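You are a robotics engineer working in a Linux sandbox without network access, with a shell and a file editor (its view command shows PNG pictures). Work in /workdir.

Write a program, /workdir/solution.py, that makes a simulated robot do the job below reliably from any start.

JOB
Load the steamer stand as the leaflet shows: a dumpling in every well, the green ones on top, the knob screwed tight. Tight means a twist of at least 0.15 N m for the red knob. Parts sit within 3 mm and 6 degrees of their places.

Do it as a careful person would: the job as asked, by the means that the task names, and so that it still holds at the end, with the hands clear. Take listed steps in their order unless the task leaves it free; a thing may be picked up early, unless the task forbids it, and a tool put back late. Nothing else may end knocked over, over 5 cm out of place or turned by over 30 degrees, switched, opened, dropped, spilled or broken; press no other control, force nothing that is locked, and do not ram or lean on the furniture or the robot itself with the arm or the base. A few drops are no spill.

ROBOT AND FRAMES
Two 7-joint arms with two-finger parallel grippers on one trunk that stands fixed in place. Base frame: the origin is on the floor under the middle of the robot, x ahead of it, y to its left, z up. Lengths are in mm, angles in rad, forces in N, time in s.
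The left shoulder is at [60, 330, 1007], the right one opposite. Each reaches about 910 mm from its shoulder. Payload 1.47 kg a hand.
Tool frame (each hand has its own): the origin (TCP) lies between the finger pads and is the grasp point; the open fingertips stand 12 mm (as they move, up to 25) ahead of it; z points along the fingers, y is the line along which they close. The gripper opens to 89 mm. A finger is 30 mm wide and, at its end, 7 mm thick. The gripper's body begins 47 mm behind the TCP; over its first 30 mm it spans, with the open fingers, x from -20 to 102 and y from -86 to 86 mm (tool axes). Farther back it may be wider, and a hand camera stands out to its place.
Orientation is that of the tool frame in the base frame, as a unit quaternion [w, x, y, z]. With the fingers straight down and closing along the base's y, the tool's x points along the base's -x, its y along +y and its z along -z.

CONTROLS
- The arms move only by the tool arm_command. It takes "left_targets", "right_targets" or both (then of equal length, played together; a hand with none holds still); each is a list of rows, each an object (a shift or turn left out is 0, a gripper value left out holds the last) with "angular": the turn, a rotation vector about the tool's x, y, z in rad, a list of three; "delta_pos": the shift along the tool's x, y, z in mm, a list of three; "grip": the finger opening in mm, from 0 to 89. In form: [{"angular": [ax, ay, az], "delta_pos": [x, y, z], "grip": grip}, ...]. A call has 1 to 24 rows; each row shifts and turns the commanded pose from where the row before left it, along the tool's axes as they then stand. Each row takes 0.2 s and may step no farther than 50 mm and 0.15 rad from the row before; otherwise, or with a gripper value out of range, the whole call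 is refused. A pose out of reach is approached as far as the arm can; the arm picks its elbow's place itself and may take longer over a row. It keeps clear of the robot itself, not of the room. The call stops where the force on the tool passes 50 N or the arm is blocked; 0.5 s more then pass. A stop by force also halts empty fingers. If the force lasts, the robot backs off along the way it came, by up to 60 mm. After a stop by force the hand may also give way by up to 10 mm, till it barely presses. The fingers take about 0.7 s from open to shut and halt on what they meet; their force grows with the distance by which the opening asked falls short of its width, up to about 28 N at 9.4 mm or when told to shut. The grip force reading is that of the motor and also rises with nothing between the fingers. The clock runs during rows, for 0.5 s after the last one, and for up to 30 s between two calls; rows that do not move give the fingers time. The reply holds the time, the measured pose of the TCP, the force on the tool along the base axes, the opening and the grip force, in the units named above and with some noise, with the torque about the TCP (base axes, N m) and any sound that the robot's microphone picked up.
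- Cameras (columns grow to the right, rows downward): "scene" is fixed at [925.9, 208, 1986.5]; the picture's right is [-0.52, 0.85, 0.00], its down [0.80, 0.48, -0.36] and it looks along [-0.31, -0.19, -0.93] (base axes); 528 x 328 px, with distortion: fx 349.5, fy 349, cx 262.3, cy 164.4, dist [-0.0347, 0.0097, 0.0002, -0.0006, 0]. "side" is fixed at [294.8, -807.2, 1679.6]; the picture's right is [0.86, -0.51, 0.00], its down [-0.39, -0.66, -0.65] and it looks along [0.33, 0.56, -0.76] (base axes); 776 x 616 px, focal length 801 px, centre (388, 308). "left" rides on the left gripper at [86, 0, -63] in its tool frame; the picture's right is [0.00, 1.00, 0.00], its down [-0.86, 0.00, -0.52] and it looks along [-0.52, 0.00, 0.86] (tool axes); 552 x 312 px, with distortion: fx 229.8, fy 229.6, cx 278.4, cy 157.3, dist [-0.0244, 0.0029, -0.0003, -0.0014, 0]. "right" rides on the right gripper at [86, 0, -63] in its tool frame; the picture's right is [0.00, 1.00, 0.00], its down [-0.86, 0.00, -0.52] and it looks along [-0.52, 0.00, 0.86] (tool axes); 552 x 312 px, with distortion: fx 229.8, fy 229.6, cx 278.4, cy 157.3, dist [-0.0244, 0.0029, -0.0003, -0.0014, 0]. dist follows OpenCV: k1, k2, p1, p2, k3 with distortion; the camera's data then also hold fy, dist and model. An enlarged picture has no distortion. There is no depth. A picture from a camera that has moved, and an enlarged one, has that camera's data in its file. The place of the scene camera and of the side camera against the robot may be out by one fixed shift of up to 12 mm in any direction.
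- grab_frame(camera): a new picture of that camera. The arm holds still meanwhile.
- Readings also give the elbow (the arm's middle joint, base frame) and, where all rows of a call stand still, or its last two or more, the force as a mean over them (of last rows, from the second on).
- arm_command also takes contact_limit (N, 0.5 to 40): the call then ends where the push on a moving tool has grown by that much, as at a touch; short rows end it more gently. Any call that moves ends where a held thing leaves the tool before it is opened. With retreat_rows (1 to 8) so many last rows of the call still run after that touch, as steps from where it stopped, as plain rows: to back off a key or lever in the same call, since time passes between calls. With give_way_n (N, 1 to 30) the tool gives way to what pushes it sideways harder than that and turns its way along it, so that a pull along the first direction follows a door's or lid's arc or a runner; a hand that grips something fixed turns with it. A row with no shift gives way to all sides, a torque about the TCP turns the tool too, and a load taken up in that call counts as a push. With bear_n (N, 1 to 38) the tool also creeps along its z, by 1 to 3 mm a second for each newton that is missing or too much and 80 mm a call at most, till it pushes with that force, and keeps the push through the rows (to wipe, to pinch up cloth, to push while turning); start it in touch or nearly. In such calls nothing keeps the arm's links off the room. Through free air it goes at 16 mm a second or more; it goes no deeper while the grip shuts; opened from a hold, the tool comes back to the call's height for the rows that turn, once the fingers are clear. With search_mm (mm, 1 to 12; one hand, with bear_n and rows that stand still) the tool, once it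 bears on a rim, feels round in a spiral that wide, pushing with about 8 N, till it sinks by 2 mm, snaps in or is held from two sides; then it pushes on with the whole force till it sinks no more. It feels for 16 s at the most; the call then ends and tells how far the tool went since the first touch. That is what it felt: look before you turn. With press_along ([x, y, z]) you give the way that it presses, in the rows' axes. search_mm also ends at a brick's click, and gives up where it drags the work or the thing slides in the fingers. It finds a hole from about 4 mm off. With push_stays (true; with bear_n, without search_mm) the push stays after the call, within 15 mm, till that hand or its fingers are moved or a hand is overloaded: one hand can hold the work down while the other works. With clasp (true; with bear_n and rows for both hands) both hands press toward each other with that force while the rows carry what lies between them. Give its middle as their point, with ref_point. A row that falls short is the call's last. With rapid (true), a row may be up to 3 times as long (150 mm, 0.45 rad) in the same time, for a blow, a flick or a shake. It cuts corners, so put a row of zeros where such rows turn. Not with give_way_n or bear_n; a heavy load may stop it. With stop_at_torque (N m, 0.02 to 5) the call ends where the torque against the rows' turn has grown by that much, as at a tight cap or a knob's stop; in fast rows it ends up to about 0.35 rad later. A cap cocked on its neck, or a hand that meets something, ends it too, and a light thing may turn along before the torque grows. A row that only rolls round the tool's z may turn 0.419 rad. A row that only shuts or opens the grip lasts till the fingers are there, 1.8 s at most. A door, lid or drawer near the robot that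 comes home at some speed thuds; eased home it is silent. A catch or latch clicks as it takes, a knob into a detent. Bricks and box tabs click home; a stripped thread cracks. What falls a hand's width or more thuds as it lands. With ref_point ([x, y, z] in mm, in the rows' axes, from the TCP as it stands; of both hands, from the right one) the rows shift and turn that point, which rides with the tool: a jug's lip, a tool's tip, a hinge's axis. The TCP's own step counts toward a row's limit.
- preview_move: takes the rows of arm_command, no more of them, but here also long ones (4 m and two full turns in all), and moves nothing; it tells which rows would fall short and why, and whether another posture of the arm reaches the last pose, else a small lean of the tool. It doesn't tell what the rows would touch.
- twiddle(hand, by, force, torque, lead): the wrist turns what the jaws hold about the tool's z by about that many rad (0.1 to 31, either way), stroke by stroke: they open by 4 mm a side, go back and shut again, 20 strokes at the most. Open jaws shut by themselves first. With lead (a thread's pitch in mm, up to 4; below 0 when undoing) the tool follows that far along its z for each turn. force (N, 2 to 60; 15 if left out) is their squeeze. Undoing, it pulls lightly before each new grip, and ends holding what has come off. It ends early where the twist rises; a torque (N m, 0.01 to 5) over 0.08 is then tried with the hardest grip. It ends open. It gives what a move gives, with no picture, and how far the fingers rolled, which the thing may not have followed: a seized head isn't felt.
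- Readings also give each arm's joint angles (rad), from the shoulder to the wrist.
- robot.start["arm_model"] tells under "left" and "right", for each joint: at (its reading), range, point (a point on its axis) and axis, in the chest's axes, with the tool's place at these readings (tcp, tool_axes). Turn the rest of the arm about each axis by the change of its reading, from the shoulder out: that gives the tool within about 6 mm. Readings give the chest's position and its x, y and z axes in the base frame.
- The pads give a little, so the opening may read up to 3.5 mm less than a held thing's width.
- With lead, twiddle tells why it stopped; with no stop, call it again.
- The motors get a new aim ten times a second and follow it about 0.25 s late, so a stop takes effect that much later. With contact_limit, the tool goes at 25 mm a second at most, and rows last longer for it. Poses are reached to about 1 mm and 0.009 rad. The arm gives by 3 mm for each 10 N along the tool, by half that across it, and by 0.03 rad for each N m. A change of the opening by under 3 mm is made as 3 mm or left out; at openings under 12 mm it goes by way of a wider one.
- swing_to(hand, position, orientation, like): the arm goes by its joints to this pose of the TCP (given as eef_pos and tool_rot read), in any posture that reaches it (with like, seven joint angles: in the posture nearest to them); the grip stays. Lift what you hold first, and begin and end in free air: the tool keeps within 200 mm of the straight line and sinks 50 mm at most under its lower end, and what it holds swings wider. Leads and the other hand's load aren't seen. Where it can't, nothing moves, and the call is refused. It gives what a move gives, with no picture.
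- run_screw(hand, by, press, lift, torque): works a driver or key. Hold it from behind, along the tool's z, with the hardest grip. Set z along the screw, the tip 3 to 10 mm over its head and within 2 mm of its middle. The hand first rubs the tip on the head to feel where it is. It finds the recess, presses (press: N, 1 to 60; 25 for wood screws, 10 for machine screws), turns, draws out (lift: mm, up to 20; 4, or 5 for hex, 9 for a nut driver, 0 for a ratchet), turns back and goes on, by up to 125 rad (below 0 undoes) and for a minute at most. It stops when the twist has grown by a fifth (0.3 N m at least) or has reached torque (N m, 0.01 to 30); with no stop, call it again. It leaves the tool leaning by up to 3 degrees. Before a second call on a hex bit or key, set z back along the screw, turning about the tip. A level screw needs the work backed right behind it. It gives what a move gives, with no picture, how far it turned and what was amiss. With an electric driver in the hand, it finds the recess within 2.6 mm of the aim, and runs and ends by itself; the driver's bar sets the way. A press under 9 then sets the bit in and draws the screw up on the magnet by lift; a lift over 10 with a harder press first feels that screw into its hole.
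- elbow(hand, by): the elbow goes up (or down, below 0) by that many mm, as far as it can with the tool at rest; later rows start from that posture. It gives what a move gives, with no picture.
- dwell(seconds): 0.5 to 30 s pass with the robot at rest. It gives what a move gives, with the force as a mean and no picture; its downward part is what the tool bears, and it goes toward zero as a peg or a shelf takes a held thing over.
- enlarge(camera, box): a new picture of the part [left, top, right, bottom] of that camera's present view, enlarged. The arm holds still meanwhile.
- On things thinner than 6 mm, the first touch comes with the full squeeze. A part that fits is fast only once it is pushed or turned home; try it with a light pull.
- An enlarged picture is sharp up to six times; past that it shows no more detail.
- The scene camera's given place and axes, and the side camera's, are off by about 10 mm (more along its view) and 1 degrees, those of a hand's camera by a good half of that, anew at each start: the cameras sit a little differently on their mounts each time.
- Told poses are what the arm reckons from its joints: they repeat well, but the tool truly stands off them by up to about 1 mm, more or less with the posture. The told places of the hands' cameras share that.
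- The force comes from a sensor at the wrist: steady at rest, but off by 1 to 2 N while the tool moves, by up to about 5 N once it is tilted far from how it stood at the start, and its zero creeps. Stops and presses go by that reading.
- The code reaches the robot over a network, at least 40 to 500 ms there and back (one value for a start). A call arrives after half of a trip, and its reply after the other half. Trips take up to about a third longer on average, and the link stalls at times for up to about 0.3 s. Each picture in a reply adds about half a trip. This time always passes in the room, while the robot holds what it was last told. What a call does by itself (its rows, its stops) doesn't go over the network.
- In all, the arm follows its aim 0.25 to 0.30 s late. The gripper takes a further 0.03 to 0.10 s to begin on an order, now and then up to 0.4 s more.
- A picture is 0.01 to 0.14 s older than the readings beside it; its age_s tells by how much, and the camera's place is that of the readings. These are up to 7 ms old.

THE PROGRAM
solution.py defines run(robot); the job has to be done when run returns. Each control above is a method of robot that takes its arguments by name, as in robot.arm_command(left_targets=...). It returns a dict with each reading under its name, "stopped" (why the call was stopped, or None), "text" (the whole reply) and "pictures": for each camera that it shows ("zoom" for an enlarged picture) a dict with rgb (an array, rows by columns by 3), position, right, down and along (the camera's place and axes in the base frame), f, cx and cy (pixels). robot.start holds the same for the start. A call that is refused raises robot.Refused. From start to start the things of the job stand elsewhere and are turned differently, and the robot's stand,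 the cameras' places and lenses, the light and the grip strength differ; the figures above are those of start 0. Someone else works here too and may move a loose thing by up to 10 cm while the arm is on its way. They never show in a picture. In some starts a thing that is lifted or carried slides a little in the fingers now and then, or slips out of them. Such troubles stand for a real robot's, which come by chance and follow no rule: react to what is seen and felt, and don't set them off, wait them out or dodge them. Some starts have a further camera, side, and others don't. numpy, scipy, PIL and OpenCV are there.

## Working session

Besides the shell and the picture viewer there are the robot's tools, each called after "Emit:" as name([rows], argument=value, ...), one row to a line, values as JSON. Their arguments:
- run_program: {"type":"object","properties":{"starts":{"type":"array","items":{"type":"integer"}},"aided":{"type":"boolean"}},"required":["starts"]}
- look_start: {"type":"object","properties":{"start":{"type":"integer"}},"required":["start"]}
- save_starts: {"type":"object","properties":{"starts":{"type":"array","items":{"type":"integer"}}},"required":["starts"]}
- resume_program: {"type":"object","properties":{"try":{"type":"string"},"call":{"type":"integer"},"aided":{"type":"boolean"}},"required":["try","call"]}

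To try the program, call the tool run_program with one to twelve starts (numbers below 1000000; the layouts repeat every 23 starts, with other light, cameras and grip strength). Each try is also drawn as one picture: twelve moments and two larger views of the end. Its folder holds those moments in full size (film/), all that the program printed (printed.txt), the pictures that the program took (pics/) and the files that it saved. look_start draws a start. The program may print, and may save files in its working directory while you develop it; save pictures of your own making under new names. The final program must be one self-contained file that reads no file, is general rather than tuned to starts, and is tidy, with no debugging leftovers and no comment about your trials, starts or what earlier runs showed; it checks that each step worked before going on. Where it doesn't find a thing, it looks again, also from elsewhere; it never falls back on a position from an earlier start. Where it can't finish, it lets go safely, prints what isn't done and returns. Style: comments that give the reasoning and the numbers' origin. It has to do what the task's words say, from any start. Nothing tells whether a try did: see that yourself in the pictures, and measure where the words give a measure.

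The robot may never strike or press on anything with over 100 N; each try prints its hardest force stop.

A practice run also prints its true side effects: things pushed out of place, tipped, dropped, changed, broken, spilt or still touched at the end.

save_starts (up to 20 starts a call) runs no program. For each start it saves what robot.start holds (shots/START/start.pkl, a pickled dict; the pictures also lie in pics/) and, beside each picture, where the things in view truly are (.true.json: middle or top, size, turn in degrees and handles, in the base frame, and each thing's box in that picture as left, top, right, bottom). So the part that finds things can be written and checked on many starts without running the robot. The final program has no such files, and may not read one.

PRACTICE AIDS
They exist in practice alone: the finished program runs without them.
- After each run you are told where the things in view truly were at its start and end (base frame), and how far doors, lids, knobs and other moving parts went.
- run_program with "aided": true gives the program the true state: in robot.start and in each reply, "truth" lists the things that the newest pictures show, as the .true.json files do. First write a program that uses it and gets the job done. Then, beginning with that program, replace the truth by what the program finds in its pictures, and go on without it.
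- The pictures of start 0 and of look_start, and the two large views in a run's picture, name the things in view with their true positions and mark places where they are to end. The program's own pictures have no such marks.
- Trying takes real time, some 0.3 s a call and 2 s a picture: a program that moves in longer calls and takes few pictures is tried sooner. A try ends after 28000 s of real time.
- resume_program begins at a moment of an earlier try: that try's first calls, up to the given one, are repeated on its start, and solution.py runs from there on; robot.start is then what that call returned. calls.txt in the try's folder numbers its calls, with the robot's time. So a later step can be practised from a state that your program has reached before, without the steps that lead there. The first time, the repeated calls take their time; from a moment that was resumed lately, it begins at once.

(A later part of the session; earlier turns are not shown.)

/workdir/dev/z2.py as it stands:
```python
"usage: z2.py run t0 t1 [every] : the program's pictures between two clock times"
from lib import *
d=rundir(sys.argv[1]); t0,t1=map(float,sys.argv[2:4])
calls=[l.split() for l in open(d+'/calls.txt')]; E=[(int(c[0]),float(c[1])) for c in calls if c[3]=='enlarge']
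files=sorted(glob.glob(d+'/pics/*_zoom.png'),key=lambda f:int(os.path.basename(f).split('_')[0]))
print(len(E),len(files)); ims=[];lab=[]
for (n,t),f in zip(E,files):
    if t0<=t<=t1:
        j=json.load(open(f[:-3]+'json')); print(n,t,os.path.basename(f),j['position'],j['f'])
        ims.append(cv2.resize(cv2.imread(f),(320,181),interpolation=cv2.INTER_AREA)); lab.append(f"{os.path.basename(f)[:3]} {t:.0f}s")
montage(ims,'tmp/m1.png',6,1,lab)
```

```bash
cd /workdir && cat src/g_job.py | head -520
```

```text
# ----------------------------------------------------------------------------------------------
# The job
# ----------------------------------------------------------------------------------------------
LEAFLET = [SHORT, PLATE, *[WHEAT] * 4, LONG, PLATE, *[WHEAT] * 4, LONG, PLATE, *[GREEN] * 4, SHORT, KNOB]
TWIST = 0.2            # N m: midway between the 0.15 asked for and the 0.25 at which the loaded stand turns along
ATTEMPTS = 24          # for each step; a dumpling that lies on its top takes four even if all goes well
PLAIN = 0.7            # a find that matches better is real: flour or print bears out two thirds of a shape at most
TURNS = np.arange(0, 360, 15)
WHOLE, CLEAR = [0, 0, 552, 312], [140, 40, 416, 196]      # a hand camera's view, and the part free of fingers
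SCAN = [(151, (100, 300, 500)), (15, (600, 400, 200, 0)), (-131, (100, 300, 500))]     # that part lies 58 mm ahead


class Job:
    def __init__(self, robot):
        self.robot = robot
        self.arms = [Arm(robot, "left"), Arm(robot, "right")]
        self.table = Table()
        self.loose = []            # the parts that are still to be put on
        self.phantoms = []         # parts that a close look did not bear out: moved since, or flour or print
        self.stand = None
        self.home = None           # the stand in its own place, while it has been carried aside
        self.load = []             # the parts on the stand, in order
        self.stale = True          # whether things may lie otherwise than is known
        self.plan = None           # the last plan on which a part was picked up
        self.rng = np.random.default_rng(0)

    # ---- the state of the stand ----
    @property
    def tier(self):
        """The topmost plate on the stand."""
        return next((thing for thing in self.load[::-1] if thing.kind is PLATE), None)

    @property
    def done(self):
        """How many of the leaflet's steps have been seen to have worked."""
        return sum(thing.sure for thing in self.load)

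    def wanted(self, kind):
        return LEAFLET[len(self.load):].count(kind)

    def seat(self, kind):
        """A part of this kind as it would sit next on the rod.  The leaflet has the wells on the diagonals."""
        height = sum(HUB if t.kind is PLATE else t.kind.height for t in self.load if t.kind not in DUMPLINGS)
        yaw = bearing(self.tier.frame[:, 0]) if self.tier else 45.0
        return standing(kind, self.stand.centre, BOARD_Z + FOOT.height + height, yaw)

    def empty_wells(self):
        filled = [t.centre for t in self.load if t.kind in DUMPLINGS and t.centre[2] > self.tier.centre[2]]
        return [well for well in self.tier.place(WELLS) if all(apart(well, centre) > 20 for centre in filled)]

    def shift_stand(self, point, yaw=0.0):
        R = turn(UP, yaw)
        shift = (point - R @ self.stand.centre) * [1, 1, 0]
        self.stand, *self.load = (thing.carried(shift, R) for thing in (self.stand, *self.load))

    def room(self, without=None):
        return Room(self.table, [thing for thing in (self.stand, *self.load, *self.loose) if thing is not without])

    # ---- getting about ----
    def park(self, arm):
        self.let_go(arm)
        self.climb(arm)
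        arm.retire()

    def make_way(self, arm):
        """Before an arm sets out: the other one steps aside, and a cramped posture is undone."""
        self.park(self.arms[arm is self.arms[0]])
        if arm.cramped:
            self.park(arm)

    def climb(self, arm):
        """Up to where the hand passes over the rod."""
        if arm.p[2] < ROD_TOP + 45:
            over = np.r_[min(arm.p[0], self.stand.centre[0] + 60), arm.p[1], 1010]
            try:
                self.travel(arm, arm.tucked(over, arm.R), arm.R)
            except Stuck:
                self.wriggle(arm)

    def wriggle(self, arm):
        """With a joint at its end, gain height by whatever small shifts and turns the arm can still make."""
        room, boxes, t = self.room(), arm.boxes(arm.gap), np.linspace(0, 1, 9)[:, None]
        for _ in range(100):
            # Mostly a roll, since joint 7 is the one with the least to spare.
            shift, spin = self.rng.normal(35 * UP, (20, 20, 10)), self.rng.normal(0, (0.12, 0.12, 0.4))
            ps, Rs = arm.p + t * shift, arm.R @ Rotation.from_rotvec(t * spin).as_matrix()
            free = room.clearance(arm, ps, Rs, boxes, 12)
            if free.min() > free[0] - 1 and Rs[-1, 2, 2] < max(arm.R[2, 2], -0.7) and arm.reaches(ps[-1], Rs[-1]):
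                with suppress(Stuck):
                    arm.follow(ps, Rs, step=25)
            if arm.p[2] > arm.SWING_HEIGHT - 35:
                return
        if arm.p[2] < ROD_TOP + 45:
            raise Stuck(f"the {arm.name} arm can't get free")

    def travel(self, arm, p, R, opening=None):
        """To a pose by a way that clears all that is known to stand about."""
        gap = arm.gap if opening is None else opening
        if gap < arm.gap - 3:
            arm.grip(opening)
        room, step = self.room(), 49
        legs = room.route(arm, p, R, arm.boxes(gap))
        if arm.held:
            legs, step = room.kept_low(arm, legs, arm.boxes(gap)), 30
        try:
            for leg in legs:
                last = leg is legs[-1]
                if last or np.linalg.norm(leg[0][-1] - arm.p) > 1 or not np.allclose(leg[1][-1], arm.R, atol=0.01):
                    arm.follow(*leg, step=step, rest=2 * last, grip=opening if leg is not legs[0] else None)
                if leg is legs[1]:
                    arm.lift_elbow()
        except Stuck:
            arm.dead_ends.append((p, R))
            raise

    def overhead(self, arm, x, y, slant=0.0):
        """The camera 340 mm over this place on the board: the fingers then clear the rod by 45 mm."""
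        arm.fly(*arm.camera.pose_for(np.array([x, y, BOARD_Z + 340]), 0, 180, slant))

    # ---- looking round ----
    def get_bearings(self):
        """Calibrate the cameras and find the board."""
        views = []
        for arm in self.arms:
            arm.retire()
        for arm in self.arms:
            for x, y, enough in (740, 260, 0.64), (620, 260, 0.64), (700, 120, 0.55), (700, 420, 0.45):
                # Each place gives the fingers another background, and so does each new round.
                self.overhead(arm, x - self.rng.uniform(0, 20), arm.side * y)
                if arm.camera.calibrate() >= enough:
                    break
            else:
                raise Lost(f"the {arm.name} camera does not see its fingers clearly")
            self.overhead(arm, 620, arm.side * 260)
            views.append(arm.camera.shoot(WHOLE))
            measure_tint(arm.camera, views[-1:])
            self.park(arm)
        self.table.find_board(views)

    def scan(self, rows, slant=0.0):
        """Overlapping close views, each 230 mm by 408, and wide ones of what stands behind the board.

        Rows give the camera's places from the board's middle.  Later scans are offset, to see other sides."""
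        views, wide = [], []
        middle = self.table.middle + [0, 0 if self.stand is None else self.rng.uniform(-40, 40)]
        for arm in self.arms:
            self.make_way(arm)
            self.climb(arm)
            arm.grip(89)
            for x, ys in rows:
                for y in ys:       # any nearer, and the wrist would meet the trunk
                    self.overhead(arm, max(middle[0] + x, 440), middle[1] + arm.side * y, slant)
                    views.append(arm.camera.shoot(CLEAR))
                    if x > Table.HALF[0]:
                        wide.append(arm.camera.shoot(WHOLE))
            if not slant:
                measure_tint(arm.camera, [view for view in views if view.camera is arm.camera and view.C[0] > 500])
            self.park(arm)
        return views, wide

    def survey(self):
        """Find the stand, the loose parts and the furniture anew."""
        views, wide = self.scan(SCAN)
        if self.stand is None:
            self.table.find_board(views + wide)
        plates = self.table.find_plates(views)
        self.find_stand(views, plates)
        found = plates + self.table.find_parts(views, self.tier)
        # A part that has rolled under the rim of a bowl shows only at a slant.
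        if any(sum(t.kind is kind and t.match > 0.65 for t in self.sift(found)) < self.wanted(kind) for kind in SMALL):
            views += self.scan([(70, (400, 200, 0))], -8)[0]
            found = plates + self.table.find_parts(views, self.tier)
        self.loose = list(self.sift(found))
        dbg('survey', self.stand.centre, len(views), [(k.name[:5], [round(float(t.match), 2) for t in self.loose if t.kind is k]) for k in (*SMALL, PLATE)])  #DBG
        self.table.find_furniture(views + wide, [self.stand, *self.loose])

    def sift(self, found):
        """The loose ones among these parts, with what is known of them from before."""
        for thing in found:
            at_its_place = lambda things, reach: [
                t for t in things if t.kind is thing.kind and np.linalg.norm(t.centre - thing.centre) < reach]
            if known := at_its_place(self.loose, 5):
                yield known[0]
            elif not at_its_place(self.load, 12) and not self.on_rod(thing):
                # At the outset a part well inside the board stands; one at its edge, or a new one, may have tumbled.
                sure = not self.loose + self.load and tilt_of(thing.axis) < 10 and self.table.inset(thing.centre) > 9
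                yield replace(thing, sure=thing.sure or sure and thing.match > PLAIN,
                              match=thing.match - 0.3 * len(at_its_place(self.phantoms, 15)))

    def weed(self):
        """Forget the faint finds of a kind whose parts are all accounted for, lest they hem a real part in."""
        plain = [t for t in self.loose if t.sure or t.match > PLAIN]
        lacking = [kind for kind in GRIPS if sum(t.kind is kind for t in plain) < self.wanted(kind)]
        self.loose = [t for t in self.loose if t in plain or t.kind in lacking]

    def find_stand(self, views, plates):
        tier = self.tier
        sought = (PLATE, tier.bottom(), [tier.centre]) if tier else (FOOT, BOARD_Z)
        for disc_fit, near in self.table.discs(views, *sought):
            if disc_fit.match > 0.3 and self.table.inset(disc_fit.centre) > 0 and all(
                    apart(disc_fit.centre, plate.centre) > 70 for plate in plates):
                self.stand = self.stand or standing(FOOT, disc_fit.centre, BOARD_Z)
                self.shift_stand(disc_fit.centre)
                if tier:
                    fits = [fit_vents(near, replace(self.tier, frame=tier.frame @ turn(UP, yaw)), (3, 3, 0.5, 0.5, 20))
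                            for yaw in (0, 15, -15, 30, -30, 45)]
                    fit = max(fits, key=lambda fit: fit.match)
                    self.shift_stand(disc_fit.centre, wrap(bearing(fit.frame[:, 0]) - bearing(tier.frame[:, 0]), 90))
                return
        raise Lost("the stand is not to be seen")

    def snap(self, arm, point, radius):
        """A close view of a point, without what the rod and the parts hide there."""
        view = arm.camera.shoot_at(point, radius)
        rod = lathe([(5.5, BOARD_Z), (5.5, ROD_TOP + 1)]) + self.stand.centre * [1, 1, 0]
        sight, distance = unit(point - view.C), np.linalg.norm(point - view.C)
        depth = (rod - view.C) @ sight
        view.cover(rod[(depth > 10) & (depth < distance - 12)])
        for thing in self.load + self.loose:
            if thing.kind is not PLATE and 40 < (thing.centre - view.C) @ sight < distance - 25:
                view.cover(thing.place(thing.kind.shell))
        LOG.append(('cover', view.n, cv2.imencode('.png', view.covered.astype(np.uint8))[1]))  #DBG
        return view

    def swap(self, old, new):
        self.loose[self.loose.index(old)] = new
        return new

    def strike_off(self, thing):
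        self.loose.remove(thing)
        self.phantoms.append(thing)
        raise Lost(f"a {thing.kind.name} is not where it was")

    def look_round(self, thing, slants):
        """Close views of a thing from ever other sides, at the first of these slants where there is room."""
        room, options = self.room(thing), []
        for arm in self.arms:
            for rank, slant in enumerate(slants):
                for distance in 170, 220, 280:
                    ps, Rs = arm.camera.pose_for(thing.centre, distance, TURNS, slant)
                    marks = room.rate(arm, ps, Rs, 60, np.tile(-UP, (len(ps), 1)), 12, 5)
                    cost = rank + distance / 100 + apart(arm.shoulder, thing.centre) / 300
                    marks += 0.3 * self.rng.random(len(ps)) - cost
                    options += [(mark - 8 * room.hidden(thing, p + R @ arm.camera.place), arm, p, R)
                                for p, R, mark in zip(ps, Rs, marks) if mark > -np.inf]
        if not options:
            raise Trouble(f"there is no room to look at the {thing.kind.name}")
        while options:
            _, arm, p, R = options.pop(np.argmax([option[0] for option in options]))
            self.make_way(arm)
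            self.travel(arm, p, R, 60)
            yield self.snap(arm, thing.centre, max(thing.kind.radius + 18, 34))
            sight = R @ CAMERA_AXES[:, 2]
            options = [(mark - 5 * (sight @ Q @ CAMERA_AXES[:, 2]) ** 2 - (other is not arm), other, q, Q)
                       for mark, other, q, Q in options]

    def on_rod(self, thing):
        """A loose part can't come nearer to the rod's axis than its own radius and the rod's."""
        return apart(thing.centre, self.stand.centre) < thing.kind.radius + ROD.radius - 1

    def on_tier(self, thing):
        tier = self.tier
        return tier is not None and apart(thing.centre, tier.centre) < PLATE.radius and thing.centre[2] > tier.centre[2]

    def inspect(self, thing):
        """Find out which way up a part lies."""
        floors = self.table.floors(thing.centre)
        if self.on_tier(thing):
            floors = [self.tier.place(WELLS[0])[2]]
        elif apart(thing.centre, self.stand.centre) < FOOT.radius:
            floors = [BOARD_Z + FOOT.height]
        if thing.kind in DUMPLINGS:      # its flat base shows only from low down
            views, fit = [], replace(thing, match=0.0)
            for view in islice(self.look_round(thing, (72, 62, 45, 25)), 4):
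                views.append(view)
                fit, lead = dumpling_pose(views, thing)
                dbg('     lead', round(lead, 2), round(tilt_of(fit.axis)), round(bearing(fit.axis)), round(fit.match, 2))  #DBG
                if lead > 0.08:
                    break
        else:
            views = list(islice(self.look_round(thing, (45, 60, 25)), 2))
            fit = best_pose(views, thing.kind, thing.centre, floors, 0.9)
        lift = min((floor - fit.bottom() for floor in floors), key=abs)      # the floors are known better than that
        fit.centre = fit.centre + UP * lift * (abs(lift) < 4)
        dbg('  inspect', thing.kind.name, fit.centre, 'tilt', round(tilt_of(fit.axis)), round(bearing(fit.axis)), 'match', round(fit.match, 2), round(coloured_share(views, fit), 2), off(fit)); LOG.append(('fit', 'inspect', [v.n for v in views], pack(fit), pack(thing), floors, true(fit)))  #DBG
        if fit.match < 0.4 or coloured_share(views, fit) < 0.25 or self.on_rod(fit):
            self.strike_off(thing)
        return self.swap(thing, replace(thing, centre=fit.centre, frame=fit.frame, sure=True))

    def strays(self):
        """The parts that lie loose on the top plate."""
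        return [thing for kind in SMALL for thing in self.stock(kind) if self.on_tier(thing)]

    def adopt(self, kind):
        """Whether a dumpling that was left or dropped on the top plate proves to sit in a well, as it should."""
        for thing in [t for t in self.strays() if t.kind is kind and kind in DUMPLINGS]:
            thing = thing if thing.sure else self.inspect(thing)
            # The collar leaves it 2 mm of play; one that rides on the collar is at least 5 mm off.
            if tilt_of(thing.axis) < 10 and min(apart(well, thing.centre) for well in self.empty_wells()) < 3.5:
                self.loose.remove(thing)
                self.load.append(thing)
                return True
        return False

    # ---- choosing ----
    def final_goals(self, kind):
        seat = self.seat(kind)
        frames = [(frame, 0, 0) for frame in turn(UP, TURNS)]
        if kind in DUMPLINGS:      # the farthest well first: it has the fewest ways to be reached
            well = max(self.empty_wells(), key=lambda well: min(apart(well, arm.shoulder) for arm in self.arms))
            # Where the hand can't get past the rod, the dumpling may lean towards the robot and drop the last bit.
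            poses = [(np.eye(3), 0, 0), (np.eye(3), 4, 1.5)] + [
                (turn(heading(pivot), 10), drop, 1 + drop / 4) for pivot in (225, 270, 315) for drop in (3, 7)]
            frames = [(lean @ frame, drop, cost)
                      for lean, drop, cost in poses for frame in turn(UP, np.arange(0, 360, 10))]
            return Goals([(well + UP * kind.height / 2, 0)], frames, BACK, True)
        if kind is KNOB:
            frames += [(turn(heading(270), 2) @ frame, 0, 2) for frame in turn(UP, TURNS)]      # 8 mm more reach
            return Goals([(standing(kind, seat.centre, ROD_TOP - 10).centre, 0)], frames, 20, True)
        if kind is PLATE:
            frames = [(seat.frame @ turn(UP, yaw), 0, 0) for yaw in range(45, 360, 90)]
        drops = (0,) if kind is PLATE else (2, 8, 14, 20)      # a spacer may slide the last bit by itself
        places = [(seat.centre + UP * drop, drop / 10) for drop in drops]
        return Goals(places, frames, ROD_TOP + 15 - seat.bottom(), True)

    def spare_goals(self, thing, anyhow):
        """Free places on the board, where a part is set down to be taken again in a better way."""
        kind = thing.kind
        points = Table.GRID[::6, ::6].reshape(-1, 2)
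        points = points[self.table.inset(points) > kind.radius + 18]
        others = [t for t in (self.stand, self.home or self.stand, *self.loose) if t is not thing]
        free = np.min([apart(points, t.centre[:2]) - t.kind.radius - kind.radius - 12 * (t.kind is FOOT)
                       for t in others], 0)
        far = np.max([apart(points, arm.shoulder[:2]) for arm in self.arms], 0)
        costs = np.where(free > 12, np.maximum(60 - free, 0) / 20 + np.maximum(far - 630, 0) / 25, np.inf)
        if tilt_of(thing.axis) > 50:       # it may roll by 40 mm, and must not get to the table's edge
            costs += np.maximum(self.table.before(points) + 85, 0) / 12
        places = []
        while len(places) < 4 and costs.min() < np.inf:
            i = costs.argmin()
            places.append((np.r_[points[i], BOARD_Z], costs[i]))
            costs[apart(points, points[i]) < 45] = np.inf
        # A dumpling rights itself from up to 45 degrees, and has another rest at 71.
        tilts = {0: 0, 28: 0.8} if kind in DUMPLINGS else {0: 0}
        if tilt_of(thing.axis) > 110:      # too far to be turned upright in one move
            tilts |= {71: 2.5, 85: 3.5} if kind in DUMPLINGS else {90: 3}
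        if anyhow:                         # as it lies, only out of its corner
            tilts.setdefault(round(tilt_of(thing.axis)), 4)
        frames = []
        for tilt, cost in tilts.items():
            for frame in (turn(UP, TURNS)[:, None] @ turn((0, 1, 0), sorted({tilt, -tilt}))).reshape(-1, 3, 3):
                lift = -Thing(kind, np.zeros(3), frame).bottom()
                frames += [(frame, lift + drop, cost + drop / 3) for drop in ((0, 4) if kind in DUMPLINGS else (0,))]
        return Goals(places, frames, LOW, False)

    def best_plan(self, thing, goals, least, room=None):
        room = room or self.room(thing)
        plans = [plan_move(arm, thing, room, goals, least, self.rng) for arm in self.arms]
        return max(filter(None, plans), key=lambda plan: plan.mark - 0.5 * plan.arm.parked, default=None)

    def stock(self, kind):
        """As many loose parts of a kind as are still wanted, the surest first."""
        return sorted((t for t in self.loose if t.kind is kind), key=lambda t: -t.match - t.sure)[:self.wanted(kind)]

    def choose(self, kind):
        """A plan for the next part, or None.  Straight to the stand if there is room, else by way of the board."""
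        self.weed()
        things = self.stock(kind)
        if not things:
            raise Lost(f"no {kind.name} is to be seen")
        # The nearest first, which makes room round the stand.
        things.sort(key=lambda t: (t.misses, not t.sure, apart(t.centre, self.stand.centre)))
        ready = [t for t in things if t.sure and tilt_of(t.axis) < 10]
        for least, final in product(CLEARANCES, (True, False)):
            if not final and any(t.moves > 1 for t in ready) and least > CLEARANCES[-1]:
                continue         # one stands in the open already, so it is the goal that is tight
            for thing in things:
                if not thing.sure and not (ready and final):
                    self.inspect(thing)
                    return self.choose(kind)       # afresh, since this one may now go straight to the stand
                # Only a dumpling that has been seen to stand goes into a well.
                if final and not (thing in ready if kind in DUMPLINGS else thing.sure):
                    continue
                goals = self.final_goals(kind) if final else self.spare_goals(thing, least <= 2 and not thing.moves)
                if plan := self.best_plan(thing, goals, least):
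                    return plan
        return None

    def fetch(self, thing):
        """A plan to bring a part to a free place on the board, or None."""
        thing = thing if thing.sure else self.inspect(thing)
        plans = (self.best_plan(thing, self.spare_goals(thing, least <= 2), least) for least in CLEARANCES)
        return next(filter(None, plans), None)

    def clear_tier(self):
        """A plan to take off what has fallen on the top plate, or None if nothing has."""
        strays = self.strays()
        plan = next(filter(None, map(self.fetch, strays)), None)
        if strays and not plan:
            raise Trouble(f"a {strays[0].kind.name} has fallen on the plate, where it can't be reached")
        return plan

    def forestall(self):
        """A plan to fetch a part that the loaded stand would put out of reach, or None if there is no such part."""
        plates = [standing(PLATE, self.stand.centre, z) for z in np.arange(BOARD_Z + 31, ROD_TOP - PLATE.height, 23)]
        tower = Room(self.table, [self.stand, *plates])
        for thing in (t for kind in SMALL for t in self.stock(kind)):
            if not thing.moves and thing.misses < 2 and apart(thing.centre, self.stand.centre + [150, 0, 0]) < 230:
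                thing = thing if thing.sure or self.table.inset(thing.centre) > 0 else self.inspect(thing)
                if not self.best_plan(thing, self.spare_goals(thing, True), 2, tower) and (plan := self.fetch(thing)):
                    return plan
        return None

    def next_plan(self, kind):
        """What to pick up next; None if the stand has to be carried aside or back first."""
        if self.home:
            things = [t for other in SMALL for t in self.stock(other) if other is kind and not t.moves
                      or apart(t.centre, self.home.centre) < PLATE.radius + other.radius]
            return next(filter(None, map(self.fetch, things)), None)
        # With the first plate on, the stand is still low and there is room on the board.
        return self.clear_tier() or len(self.load) == 2 and self.forestall() or self.choose(kind)

    # ---- carrying the stand aside, for a part that has rolled against it ----
    def rod_grasp(self, shift):
        """The arm and its pose to carry the stand this far by the rod's tip, or None."""
        p = np.r_[self.stand.centre[:2], ROD_TOP + fingertip(ROD_GRIP.width) - ROD_GRIP.bites[0]]
        room, Rs, ways = self.room(), attitude(TURNS), np.tile(-UP, (len(TURNS), 1))
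        marks = np.array([sum(room.rate(arm, np.tile(q, (len(Rs), 1)), Rs, ROD_GRIP.opening, ways, 20, 1)
                              for q in (p, p + shift)) for arm in self.arms])
        i, j = np.unravel_index(marks.argmax(), marks.shape)
        return (self.arms[i], p, Rs[j]) if marks[i, j] > -np.inf else None

    def carry_stand(self, place):
        grasp = self.rod_grasp((place - self.stand.centre) * [1, 1, 0])
        if not grasp:
            raise Lost("the stand's rod can't be reached")
        arm, p, R = grasp
        arm.jaws = ROD_GRIP
        self.make_way(arm)
        self.view_rod(arm, R)
        p[:2] = self.stand.centre[:2]
        self.travel(arm, p + 20 * UP, R, ROD_GRIP.opening)
        arm.settle()
        self.stale = True
        try:
            free = arm.force[2]
            if arm.creep(p):
                arm.settle()
                arm.grip(ROD_GRIP.closed)
            if abs(arm.gap - ROD_GRIP.width) > 3:
                raise Lost("the fingers missed the rod")
            # Dragged by its tip it would fall over, so it is lifted just off the board, or till the hand bears
            # 11 N: a full stand weighs about as much as the 14 N payload.
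            lift = 2
            while lift < 9 and free - arm.force[2] < 11:
                lift += 1
                arm.line(p + lift * UP, rest=3)
            end = np.r_[place[:2], p[2]]
            for q in np.linspace(p, end, math.ceil(apart(p, end) / 15) + 1):
                arm.line(q + lift * UP, step=5, rest=3)
                dbg('  carry', arm.at, arm.force, arm.gap)  #DBG
                if free - arm.force[2] < 2:
                    raise Lost("the stand does not hang in the fingers")
            arm.line(end, step=2, rest=2)
        finally:
            arm.way_out = arm.p + 20 * UP
            self.shift_stand(arm.p)
        arm.grip(ROD_GRIP.opening)
        self.withdraw(arm)

    def make_room(self, kind):
        """Carry the stand to the nearest free place from which it lets the hand at a part of this kind."""
        for shift in (shift for length in (50, 90, 130) for shift in self.rng.permutation(ring(length, 12))):
            way = np.linspace(self.stand.centre, self.stand.centre + shift, 14)
            if self.table.inset(way[-1]) > PLATE.radius and self.rod_grasp(shift) and all(
                    apart(way, t.centre).min() >= min(apart(way[0], t.centre), PLATE.radius + t.kind.radius + 5)
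                    for t in self.loose):
                moved = [t.carried(shift, np.eye(3)) for t in (self.stand, *self.load)]
                for thing in self.stock(kind):
                    room = Room(self.table, moved + [t for t in self.loose if t is not thing])
                    if self.best_plan(thing, self.spare_goals(thing, True), 4, room):
                        dbg('make room', shift, thing.centre)  #DBG
                        self.home, thing.moves = self.stand, 0
                        return self.carry_stand(way[-1])
        for thing in self.stock(kind):
            thing.sure = kind is PLATE
        raise Lost(f"no {kind.name} can be reached")

    def put_stand_back(self):
        if self.home and apart(self.home.centre, self.stand.centre) > 10:
            self.carry_stand(self.home.centre)
        self.home = None

    # ---- handling ----
    def pick(self, plan):
        arm, thing, (p, R) = plan.arm, plan.thing, plan.pick
        kind, grip = thing.kind, plan.hold.grip
        self.plan, arm.jaws = plan, grip
        self.make_way(arm)
        self.travel(arm, p - BACK * plan.way, R, grip.opening)
        view = self.snap(arm, thing.centre, kind.radius + 14)
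        if kind is PLATE:
            fit = fit_vents([view], thing, (5, 5, 1, 2, 5))
            found = fit.match >= 8
        else:
            fit = fit_part(view, thing, 6)
            found = fit.match > 0.3       # a neighbour may hide a third of it
        dbg('  hover', fit.centre - thing.centre, round(fit.match, 2), off(fit)); LOG.append(('fit', 'hover', [view.n], pack(fit)))  #DBG
        if not found:
            self.strike_off(thing)
        shift = fit.centre - thing.centre
        thing = self.swap(thing, replace(fit, match=thing.match, misses=thing.misses + 1))
        p, arm.way_out = p + shift, arm.p + shift
        if self.room(thing).clearance(arm, p[None], R[None], hand_boxes(grip.opening))[0] < -2:
            raise Trouble(f"no room for the fingers at the {kind.name}")
        arm.follow([arm.way_out, p - 30 * plan.way], [R, R], step=25, rest=1)
        arm.settle()
        if not arm.creep(p):
            if np.linalg.norm(arm.at - p) > 2:
                thing.sure = kind is PLATE
```

```bash
cd /workdir && sed -n 520,1000p src/g_job.py; python3 dev/z2.py 056_start224 485 604 >/dev/null
```

```text
                thing.sure = kind is PLATE
                raise Lost(f"the fingers met something on the way to the {kind.name}")
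            arm.line(arm.at - plan.way, rest=1)
        arm.grip(grip.closed)
        dbg('  grip', arm.gap, arm.squeeze, 'err', arm.at - p)  #DBG
        arm.held = thing.seen_from(arm.at, arm.at_R)
        if kind is not PLATE:      # the pads centre it, and square it up
            axis = unit(arm.held.axis * ([0, 1, 0] if plan.hold.endwise else [1, 0, 1]))
            flip = kind in SPACERS and (plan.R @ axis) @ plan.goal.axis < 0
            arm.held = replace(arm.held, centre=arm.held.centre * [1, 0, 1], frame=swing(-axis if flip else axis))
        if not arm.grips():
            arm.held, thing.sure = None, kind is PLATE
            thing.match -= 0.1       # it may be no part at all
            raise Lost(f"the fingers missed the {kind.name}")
        self.loose.remove(thing)
        arm.way_out = p - (BACK if kind is PLATE else LOW) * plan.way       # a plate's far edge droops by 20 mm
        self.withdraw(arm, step=12)

    @staticmethod
    def withdraw(arm, step=25):
        if arm.way_out is not None:
            try:
                arm.line(arm.way_out, step=step, rest=2)
            except Stuck:       # at full stretch; a lean of 4 degrees brings the wrist 17 mm nearer
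                with suppress(Stuck):
                    arm.line(arm.way_out, turn(heading(bearing(arm.shoulder - arm.p) + 90), 4) @ arm.R, step=5, rest=2)
            arm.way_out = None

    def let_go(self, arm):
        """Draw back from work that was broken off, taking nothing along but a part that is known to be held."""
        if arm.held is None and arm.way_out is not None:
            arm.grip(max(arm.opening, arm.jaws.opening))
        self.withdraw(arm)

    @staticmethod
    def view_held(arm):
        held = arm.see_held()
        # Against flour a dumpling may not stand out; where it lands is checked in any case.
        if held is None and not (arm.held.kind in DUMPLINGS and arm.grips()):
            raise Trouble(f"the {arm.held.kind.name} is not in the fingers as it should be")
        arm.held = held or arm.held

    @staticmethod
    def aim(arm, goal, R):
        """The tool pose near orientation R that puts the held part at the goal."""
        held = arm.held
        pivot = np.cross(R @ held.axis, goal.axis)
        if held.kind not in DUMPLINGS or np.linalg.norm(pivot) > 0.2:       # a dumpling settles by itself
            R = Rotation.from_rotvec(pivot).as_matrix() @ R
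        if held.kind is PLATE:     # its goal's frame is that of the grasp, between two wells
            R = turn(UP, wrap(bearing(goal.frame[:, 0]) + 45 - bearing(R @ held.frame[:, 0]), 90)) @ R
        return goal.centre - R @ held.centre, R

    def lower(self, arm, goal, R, rise=LOW):
        """From above the goal, set the held part down, let go and draw back."""
        p, R = self.aim(arm, goal, R)
        arm.way_out = np.r_[p[:2], arm.p[2]]
        if self.room().clearance(arm, p[None], R[None], hand_boxes(arm.jaws.opening))[0] < -1:
            raise Trouble(f"no room for the fingers to set the {goal.kind.name} down")
        arm.follow([arm.way_out, p + 16 * UP], [R, R], step=20, rest=1)
        arm.settle()
        if not arm.creep(p + 0.7 * UP, step=2) and arm.at[2] > p[2] + 7:
            raise Trouble(f"something is in the way of the {goal.kind.name}")
        dbg('  lowered', arm.at - p, arm.force)  #DBG
        arm.grip(arm.jaws.opening)
        arm.held, arm.way_out = None, p + rise * UP
        self.withdraw(arm)

    def set_aside(self, plan):
        arm, goal = plan.arm, plan.goal
        self.travel(arm, self.aim(arm, goal, plan.R)[0] + LOW * UP, plan.R)
        self.view_held(arm)
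        self.lower(arm, goal, plan.R)
        # It settles as it likes, so it is looked at again.  A plate's goal has the frame of the grasp.
        self.loose.append(Thing(goal.kind, goal.centre, goal.frame @ turn(UP, 45), match=1.0,
                                sure=goal.kind is PLATE, moves=plan.thing.moves + 1))

    def fill_well(self, plan):
        arm, goal = plan.arm, plan.goal
        p = self.aim(arm, goal, plan.R)[0]
        self.travel(arm, self.room().gate(arm, p + LOW * UP, plan.R, arm.boxes(arm.gap)), plan.R)
        for height in LOW, BACK:
            arm.line(p + height * UP, step=25, rest=2)
            view = self.snap(arm, self.tier.centre, PLATE.radius)
            plate = fit_vents([view], self.tier, (4, 4, 0.3, 0.3, 3), 8)
            dbg('  vents', height, plate.match)  #DBG
            if plate.match >= 4:
                break
        else:        # the rod may hide the last free well
            plate = fit_outline([view], self.tier, (4, 4, 0.3, 0.3), (6, 4, 2), 1.2)
        self.view_held(arm)
        well = min(plate.place(WELLS), key=lambda well: apart(well, goal.centre))
        dbg('  well', well, (well - goal.centre)[:2], plate.match); LOG.append(('fit', 'well', [view.n], pack(plate)))  #DBG
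        if plate.match < 0.35:
            raise Lost("the well is not where it was")
        self.lower(arm, replace(goal, centre=np.r_[well[:2], goal.centre[2]]), plan.R, BACK)
        goal = standing(goal.kind, well, well[2])
        view = self.snap(arm, goal.centre, 32)
        fit = fit_part(view, goal, 4)
        dbg('  placed', fit.centre - goal.centre, round(fit.match, 2), off(fit)); LOG.append(('fit', 'placed', [view.n], pack(fit)))  #DBG
        if fit.match < 0.5 or apart(fit.centre, goal.centre) > 2.8:
            self.loose.append(replace(goal, match=1.0))
            raise Trouble(f"the {goal.kind.name} may not sit in the middle of its well")
        self.load.append(replace(fit, frame=np.eye(3), sure=True))

    def view_rod(self, arm, R):
        """Find the rod's tip with the hand in its working orientation, so that the arm's errors cancel."""
        tip = np.r_[self.stand.centre[:2], ROD_TOP]
        rim = self.tier or self.stand
        # 18 degrees off the tool's axis, the camera sees past the fingers and what they hold.
        p = tip - R @ [37, 0, 88]
        back = unit(R[:, 0] * [1, 1, 0])      # a hand that leans far has to draw back to see the foot too
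        while arm.camera.sight(rim.centre, p, R)[1][1] < 15:
            p = p + 10 * back
        self.travel(arm, arm.tucked(p, R, 10), R)
        view = self.snap(arm, rim.centre, rim.kind.radius + 15)
        # A wide search finds a stand that has been pushed along, but may be drawn to its shadow.
        fit = max((fit_outline([view], rim, (10, 10, 0.3, 0.3), reaches, 1.2) for reaches in [(12, 8, 4, 2), (4, 2)]),
                  key=lambda fit: fit.match)
        dbg('  rim', fit.centre - rim.centre, round(fit.match, 2), off(fit)); LOG.append(('fit', 'rim', [view.n], pack(fit)))  #DBG
        if fit.match < 0.25:
            raise Lost("the stand is not where it was")
        guess = standing(ROD, fit.centre, ROD_TOP - ROD.height)
        p = np.r_[fit.centre[:2], ROD_TOP] - R @ [37, 0, 88]
        if arm.held and arm.held.kind is PLATE and arm.slack(p, R) < 10:       # drawn in, it would hide the tip
            p = p - 40 * R[:, 0]
        if np.linalg.norm(arm.p - (p := arm.tucked(p, R, 10))) > 8:
            self.travel(arm, p, R)
        view = arm.camera.shoot_at(guess.centre, 22)
        # Short searches from many places: a long one would be drawn to a spacer's stronger edge.
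        fit = max((fit_outline([view], guess.carried(shift, np.eye(3)), (2, 2, 0.2, 0.2), (1.2, 0.8), 0.4)
                   for shift in (np.zeros(3), *ring(1.5, 6), *ring(3, 12))), key=lambda fit: fit.match)
        dbg('  rod', fit.centre - guess.centre, round(fit.match, 2), fit.centre); LOG.append(('fit', 'rod', [view.n], pack(fit)))  #DBG
        self.shift_stand((fit if fit.match > 0.6 else guess).centre)

    def thread(self, plan):
        """Put the held part over the rod's tip and lead it down."""
        arm, kind = plan.arm, plan.goal.kind
        self.view_rod(arm, plan.R)
        self.view_held(arm)
        goal = replace(plan.goal, centre=np.r_[self.stand.centre[:2], plan.goal.centre[2]])
        p, R = self.aim(arm, goal, plan.R)
        touch = p + UP * (ROD_TOP - goal.bottom())          # the tool's place where the part meets the tip
        above = touch + UP * (10 if kind is KNOB else 15)
        try:
            self.travel(arm, above, R)
            arm.way_out = above
            miss = self.enter(arm, touch)
            arm.way_out = above + miss
            if kind is KNOB:
                self.shift_stand(arm.held.carried(arm.at, arm.at_R).centre)
            elif arm.creep(p + miss + 8 * UP, step=5, limit=6):
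                arm.creep(p + miss + UP, step=2)
        except Slipped:       # right over the rod, it may well have slid on by itself
            dbg('  slipped at the rod', arm.at - touch)  #DBG
            if apart(arm.at, touch) > 6:
                raise
            arm.way_out = above
        dbg('  down', arm.at - p, arm.force)  #DBG
        arm.grip(arm.jaws.opening)
        arm.held = None
        if kind is KNOB:
            self.screw(arm)
        self.load.append(self.seat(kind))
        if kind is not KNOB:
            arm.line(arm.p + UP * min(BACK, arm.way_out[2] - arm.p[2]), step=20, rest=2)
        view = arm.camera.shoot_at(self.load[-1].centre, kind.radius + 18)
        self.withdraw(arm)
        self.check_seat([view])

    def enter(self, arm, touch):
        """Feel for the rod's tip.  Returns how far aside it was."""
        miss = push = np.zeros(3)
        # The tip's chamfer pushes the bore towards the rod.  Where that doesn't tell, the search goes in rings.
        for tries, spot in enumerate([miss, *ring(1.5, 6), *ring(3, 9)]):
            miss = miss + 0.8 * unit(push) if tries % 4 and np.linalg.norm(push) > 0.8 else spot
            arm.line(touch + miss + 5 * UP, step=10, rest=2)
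            arm.settle()
            free = arm.force
            entered = arm.creep(touch + miss - 11 * UP, step=1.3, limit=4.5)
            push = (arm.force - free) * [1, 1, 0]
            if arm.held.kind is KNOB:
                entered = arm.at[2] < touch[2] - THREAD_START + 2
            elif entered and arm.held.kind is PLATE:      # a plate gives way in the fingers rather than be felt
                held = arm.held
                self.view_held(arm)
                entered, arm.held = held.centre[2] - arm.held.centre[2] < 4, held
            dbg('  enter', miss[:2], entered, arm.at - touch, arm.force, push[:2])  #DBG
            if entered:
                return miss
            arm.line(touch + miss + 5 * UP, step=10)
        raise Trouble(f"the {arm.held.kind.name} does not go over the rod")

    def check_seat(self, views=()):
        """See that the last part is down on the one before: in these views, else from round about."""
        seat = self.load[-1]
        for play in (0.7, 6) if views else (6,):       # mm; if it isn't found at once, the stand may have moved
            views = list(islice(self.look_round(seat, (45, 25, 60)), 2)) if play > 1 else views
            if seat.kind is PLATE:
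                fit = fit_vents(views, seat, (play + 1, play + 1, 5, 3, 10))
            else:
                fit = fit_outline(views, seat, (play, play, 5, 0.3), (6 + play, 6, 4, 2, 1.2)[play < 1:])
            found = fit.match >= (8 if seat.kind is PLATE else 0.5)
            dbg('  seated', fit.centre - seat.centre, round(fit.match, 2), 'tilt', round(tilt_of(fit.axis), 1), 'yaw', round(bearing(fit.frame[:, 0]), 1), off(fit)); LOG.append(('fit', 'seated', [v.n for v in views], pack(fit)))  #DBG
            # 3 mm are allowed, and 1 for the measurement.  Its image in the steel below may make it seem low.
            if found and -8 < fit.centre[2] - seat.centre[2] < 4:
                if play > 1:
                    self.shift_stand(fit.centre)
                if seat.kind is PLATE:
                    self.load[-1] = standing(PLATE, fit.centre, seat.bottom(), bearing(fit.frame[:, 0]))
                self.load[-1].sure = True
                return
        self.load.pop()
        if found or seat.kind is KNOB:       # a knob that has come tight is on the rod, whatever the pictures say
            raise Failure(f"the {seat.kind.name} is on the rod, but is not seen down in its place")
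        raise Lost(f"the {seat.kind.name} is not on the rod")

    def screw(self, arm):
        """Turn the knob, which sits on the rod's tip, till the wrist feels the twist that is asked for."""
        # Unless the wrist turns about the rod itself, the stand walks.  So the hand stands upright and takes
        # the knob anew, as far up the fingers as its reach calls for.
        seat, grip = self.seat(KNOB), GRIPS[KNOB]
        R = swing(-arm.R[:, 2]).T @ arm.R
        homes = seat.centre + np.outer(grip.top - KNOB.height / 2 + fingertip(grip.width) - np.array([12, 18, 24]), UP)
        starts = homes + UP * (ROD_TOP - THREAD_START - seat.bottom())
        best = np.minimum(arm.slack(starts, R), 8).argmax()
        arm.way_out = arm.tucked(starts[best] + 20 * UP, R)
        arm.line(starts[best], R, step=5, rest=1)
        arm.settle()
        for _ in range(6):       # it takes six turns, and a call makes two or three
            before = arm.at
            reply = arm.read(self.robot.twiddle(hand=arm.name, by=25, force=15, torque=TWIST, lead=1.25))
            dbg('  twiddle', reply["stopped"], arm.at - starts[best], arm.gap, [l for l in reply["text"].split('\n') if not l.startswith(('left_', 'right_', 'chest'))])  #DBG
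            arm.p, arm.R = arm.at, arm.at_R
            drift = (arm.at - before) * [1, 1, 0]       # the hand follows the stand if that slides
            arm.way_out = arm.way_out + drift
            self.shift_stand(self.stand.centre + drift)
            if "rose to the torque asked for" in str(reply["stopped"]):
                return
            if arm.gap < KNOB.radius:
                raise Lost("the knob came off the rod")
            if arm.creep(np.r_[arm.p[:2], homes[best, 2] + 3]):        # the open hand keeps up with the sinking knob
                arm.settle()
        raise Failure("the knob turns and turns without coming tight")

    def attempt(self, kind):
        """One move towards the leaflet's next step: it may only bring the part to a better place."""
        arm = next((arm for arm in self.arms if arm.held), None)
        if arm:
            self.make_way(arm)
            plan = (redirect(self.plan, self.room(), self.final_goals(kind)) if self.plan.final else None) or redirect(
                self.plan, self.room(), self.spare_goals(self.plan.thing, True))
            if plan is None:
                raise Trouble(f"there is no place for the {arm.held.kind.name}")
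        elif self.done < len(self.load):       # the work was broken off before the last part had been checked
            return self.check_seat()
        elif self.adopt(kind):
            return
        elif plan := self.next_plan(kind):
            dbg(len(self.load) + 1, plan.thing.kind.name, plan.arm.name, plan.thing.centre.round(), 'tilt', round(tilt_of(plan.thing.axis)), 'pitch', 'end' if plan.hold.endwise else plan.hold.pitch, np.round(plan.hold.spot, 1), ('final', round(plan.goal.centre[2], 1), round(tilt_of(plan.goal.axis))) if plan.final else ('aside', plan.goal.centre.round(), round(tilt_of(plan.goal.axis))), 'mark', round(plan.mark, 1), 'clock', plan.arm.clock)  #DBG
            self.pick(plan)
        else:
            return self.put_stand_back() if self.home else self.make_room(kind)
        if not plan.final:
            self.set_aside(plan)
        elif kind in DUMPLINGS:
            self.fill_well(plan)
        else:
            self.thread(plan)

    def recover(self):
        """Draw the hands back from whatever went wrong, and look again if things may have moved."""
        for arm in self.arms:
            self.let_go(arm)
            if arm.held and not arm.grips():
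                arm.held, self.stale = None, True
        if self.stand is None:
            self.get_bearings()
        if self.stale and any(arm.held for arm in self.arms):
            self.seek_stand()
        elif self.stale:
            self.survey()
        self.stale = False

    def seek_stand(self):
        """While one hand is full, the other looks where the stand has got to."""
        arm = next(arm for arm in self.arms if arm.held is None)
        self.make_way(arm)
        self.climb(arm)
        arm.grip(89)
        views = []
        for x, y in (60, 90), (60, -90), (-60, -90), (-60, 90):
            self.overhead(arm, max(self.table.middle[0] + x - 58, 440), self.stand.centre[1] + y)
            views.append(arm.camera.shoot(CLEAR))
        self.find_stand(views, [thing for thing in self.loose if thing.kind is PLATE])
        self.park(arm)

    def work(self):
        if restore(self): self.stale = False  #DBG
        if (globals().get('RESUME') or {}).get('shift') is not None: self.home = self.stand; self.carry_stand(self.stand.centre + RESUME['shift'])  #DBG
        attempts = [0] * len(LEAFLET)
        while (step := self.done) < len(LEAFLET):
            if attempts[step] >= ATTEMPTS:
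                raise Failure(f"the {LEAFLET[step].name} could not be put on")
            try:
                self.recover()
                dump(self)  #DBG
                self.attempt(LEAFLET[step])
                attempts[step] += 1
            except (Trouble, self.robot.Refused) as trouble:
                print(f"Step {step + 1}: {trouble}.")
                dbg(f"!!! Step {step + 1}: {trouble}.")  #DBG
                self.stale |= isinstance(trouble, Lost)
                attempts[step] += getattr(trouble, "weight", 1)

    def put_down(self, arm):
        """Get rid of a part that is still in hand: on a free place, or else where it was taken from."""
        self.let_go(arm)
        if arm.held:
            self.make_way(arm)
            plan = redirect(self.plan, self.room(), self.spare_goals(self.plan.thing, True))
            goal, R = (plan.goal, plan.R) if plan else (self.plan.thing, self.plan.pick[1])
            self.travel(arm, self.aim(arm, goal, R)[0] + LOW * UP, R)
            self.lower(arm, goal, R)

    def wind_up(self):
        """Leave the stand in its place, and the hands empty and well away from the work."""
        arms = sorted(self.arms, key=lambda arm: arm.parked) if self.stand else []
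        for step, *arguments in [*product([self.put_down], arms), [self.put_stand_back], *product([self.park], arms)]:
            try:
                step(*arguments)
            except (Trouble, self.robot.Refused) as trouble:
                print(f"While clearing away: {trouble}.")


def pack(t): return t and dict(t.__dict__, kind=t.kind.name)  #DBG
def unpack(d): return d and Thing(**dict(d, kind={k.name: k for k in (*SMALL, PLATE, FOOT, ROD)}[d['kind']]))  #DBG
def dump(j): LOG.append(('state', dict(table=j.table.__dict__, loose=[pack(t) for t in j.loose], load=[pack(t) for t in j.load], stand=pack(j.stand), clock=max(a.clock for a in j.arms), arms=[({k: v for k, v in a.__dict__.items() if k not in ('robot', 'camera', 'held', 'jaws')}, {k: v for k, v in a.camera.__dict__.items() if k not in ('arm', 'lens')}, {k: v for k, v in a.camera.lens.items() if k != 'rgb'}, pack(a.held)) for a in j.arms])))  #DBG
def restore(j, d=None):  #DBG
    d = d or globals().get('RESUME')  #DBG
    if not d: return False  #DBG
    j.table.__dict__.update(d['table']); j.loose, j.load, j.stand = [unpack(t) for t in d['loose']], [replace(unpack(t), sure=True) for t in d['load']], unpack(d['stand'])  #DBG
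    for a, (A, C, lens, held) in zip(j.arms, d['arms']): a.__dict__.update(A); a.camera.__dict__.update(C); a.camera.lens = lens; a.held = unpack(held)  #DBG
    return True  #DBG
def true(t):  #DBG
    T = next((e[1] for e in LOG[:-5:-1] if e[0] == 'truth'), None)  #DBG
    if not T: return None  #DBG
    b = min(T, key=lambda b: np.linalg.norm((t.centre - b['centre'])[:2]) + .3 * abs(t.centre[2] - b['centre'][2]) + 50 * (b['name'].split()[-1] != t.kind.name.split()[-1]))  #DBG
    return b if np.linalg.norm((t.centre - b['centre'])[:2]) < 25 else None  #DBG
def off(t):  #DBG
    b = true(t)  #DBG
    return f"<{t.centre - b['centre']} {b['tilt']} {b['yaw']}>" if b else ''  #DBG
def run(robot):
    if robot.start['clock'] > 0:  #DBG
        globals()['RESUME'] = pickle.load(open('/workdir/tmp/state.pkl', 'rb')); robot.start = pickle.load(open('/workdir/shots/0/start.pkl', 'rb'))  #DBG
    job = Job(robot)
    try:
        job.work()
        print("The stand is loaded and its knob is tight.")
    except Failure as failure:
        print(f"Not finished: {failure}.")
        print(f"Still to go on: {', '.join(kind.name for kind in LEAFLET[job.done:])}.")
    finally:
        job.wind_up()
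def run(robot, inner=run):  #DBG
    t0 = time.time()  #DBG
    try: inner(robot)  #DBG
    except Exception: traceback.print_exc(file=__import__('sys').stdout)  #DBG
    pickle.dump(LOG, open('log.pkl', 'wb')); print('real', round(time.time() - t0))  #DBG
```

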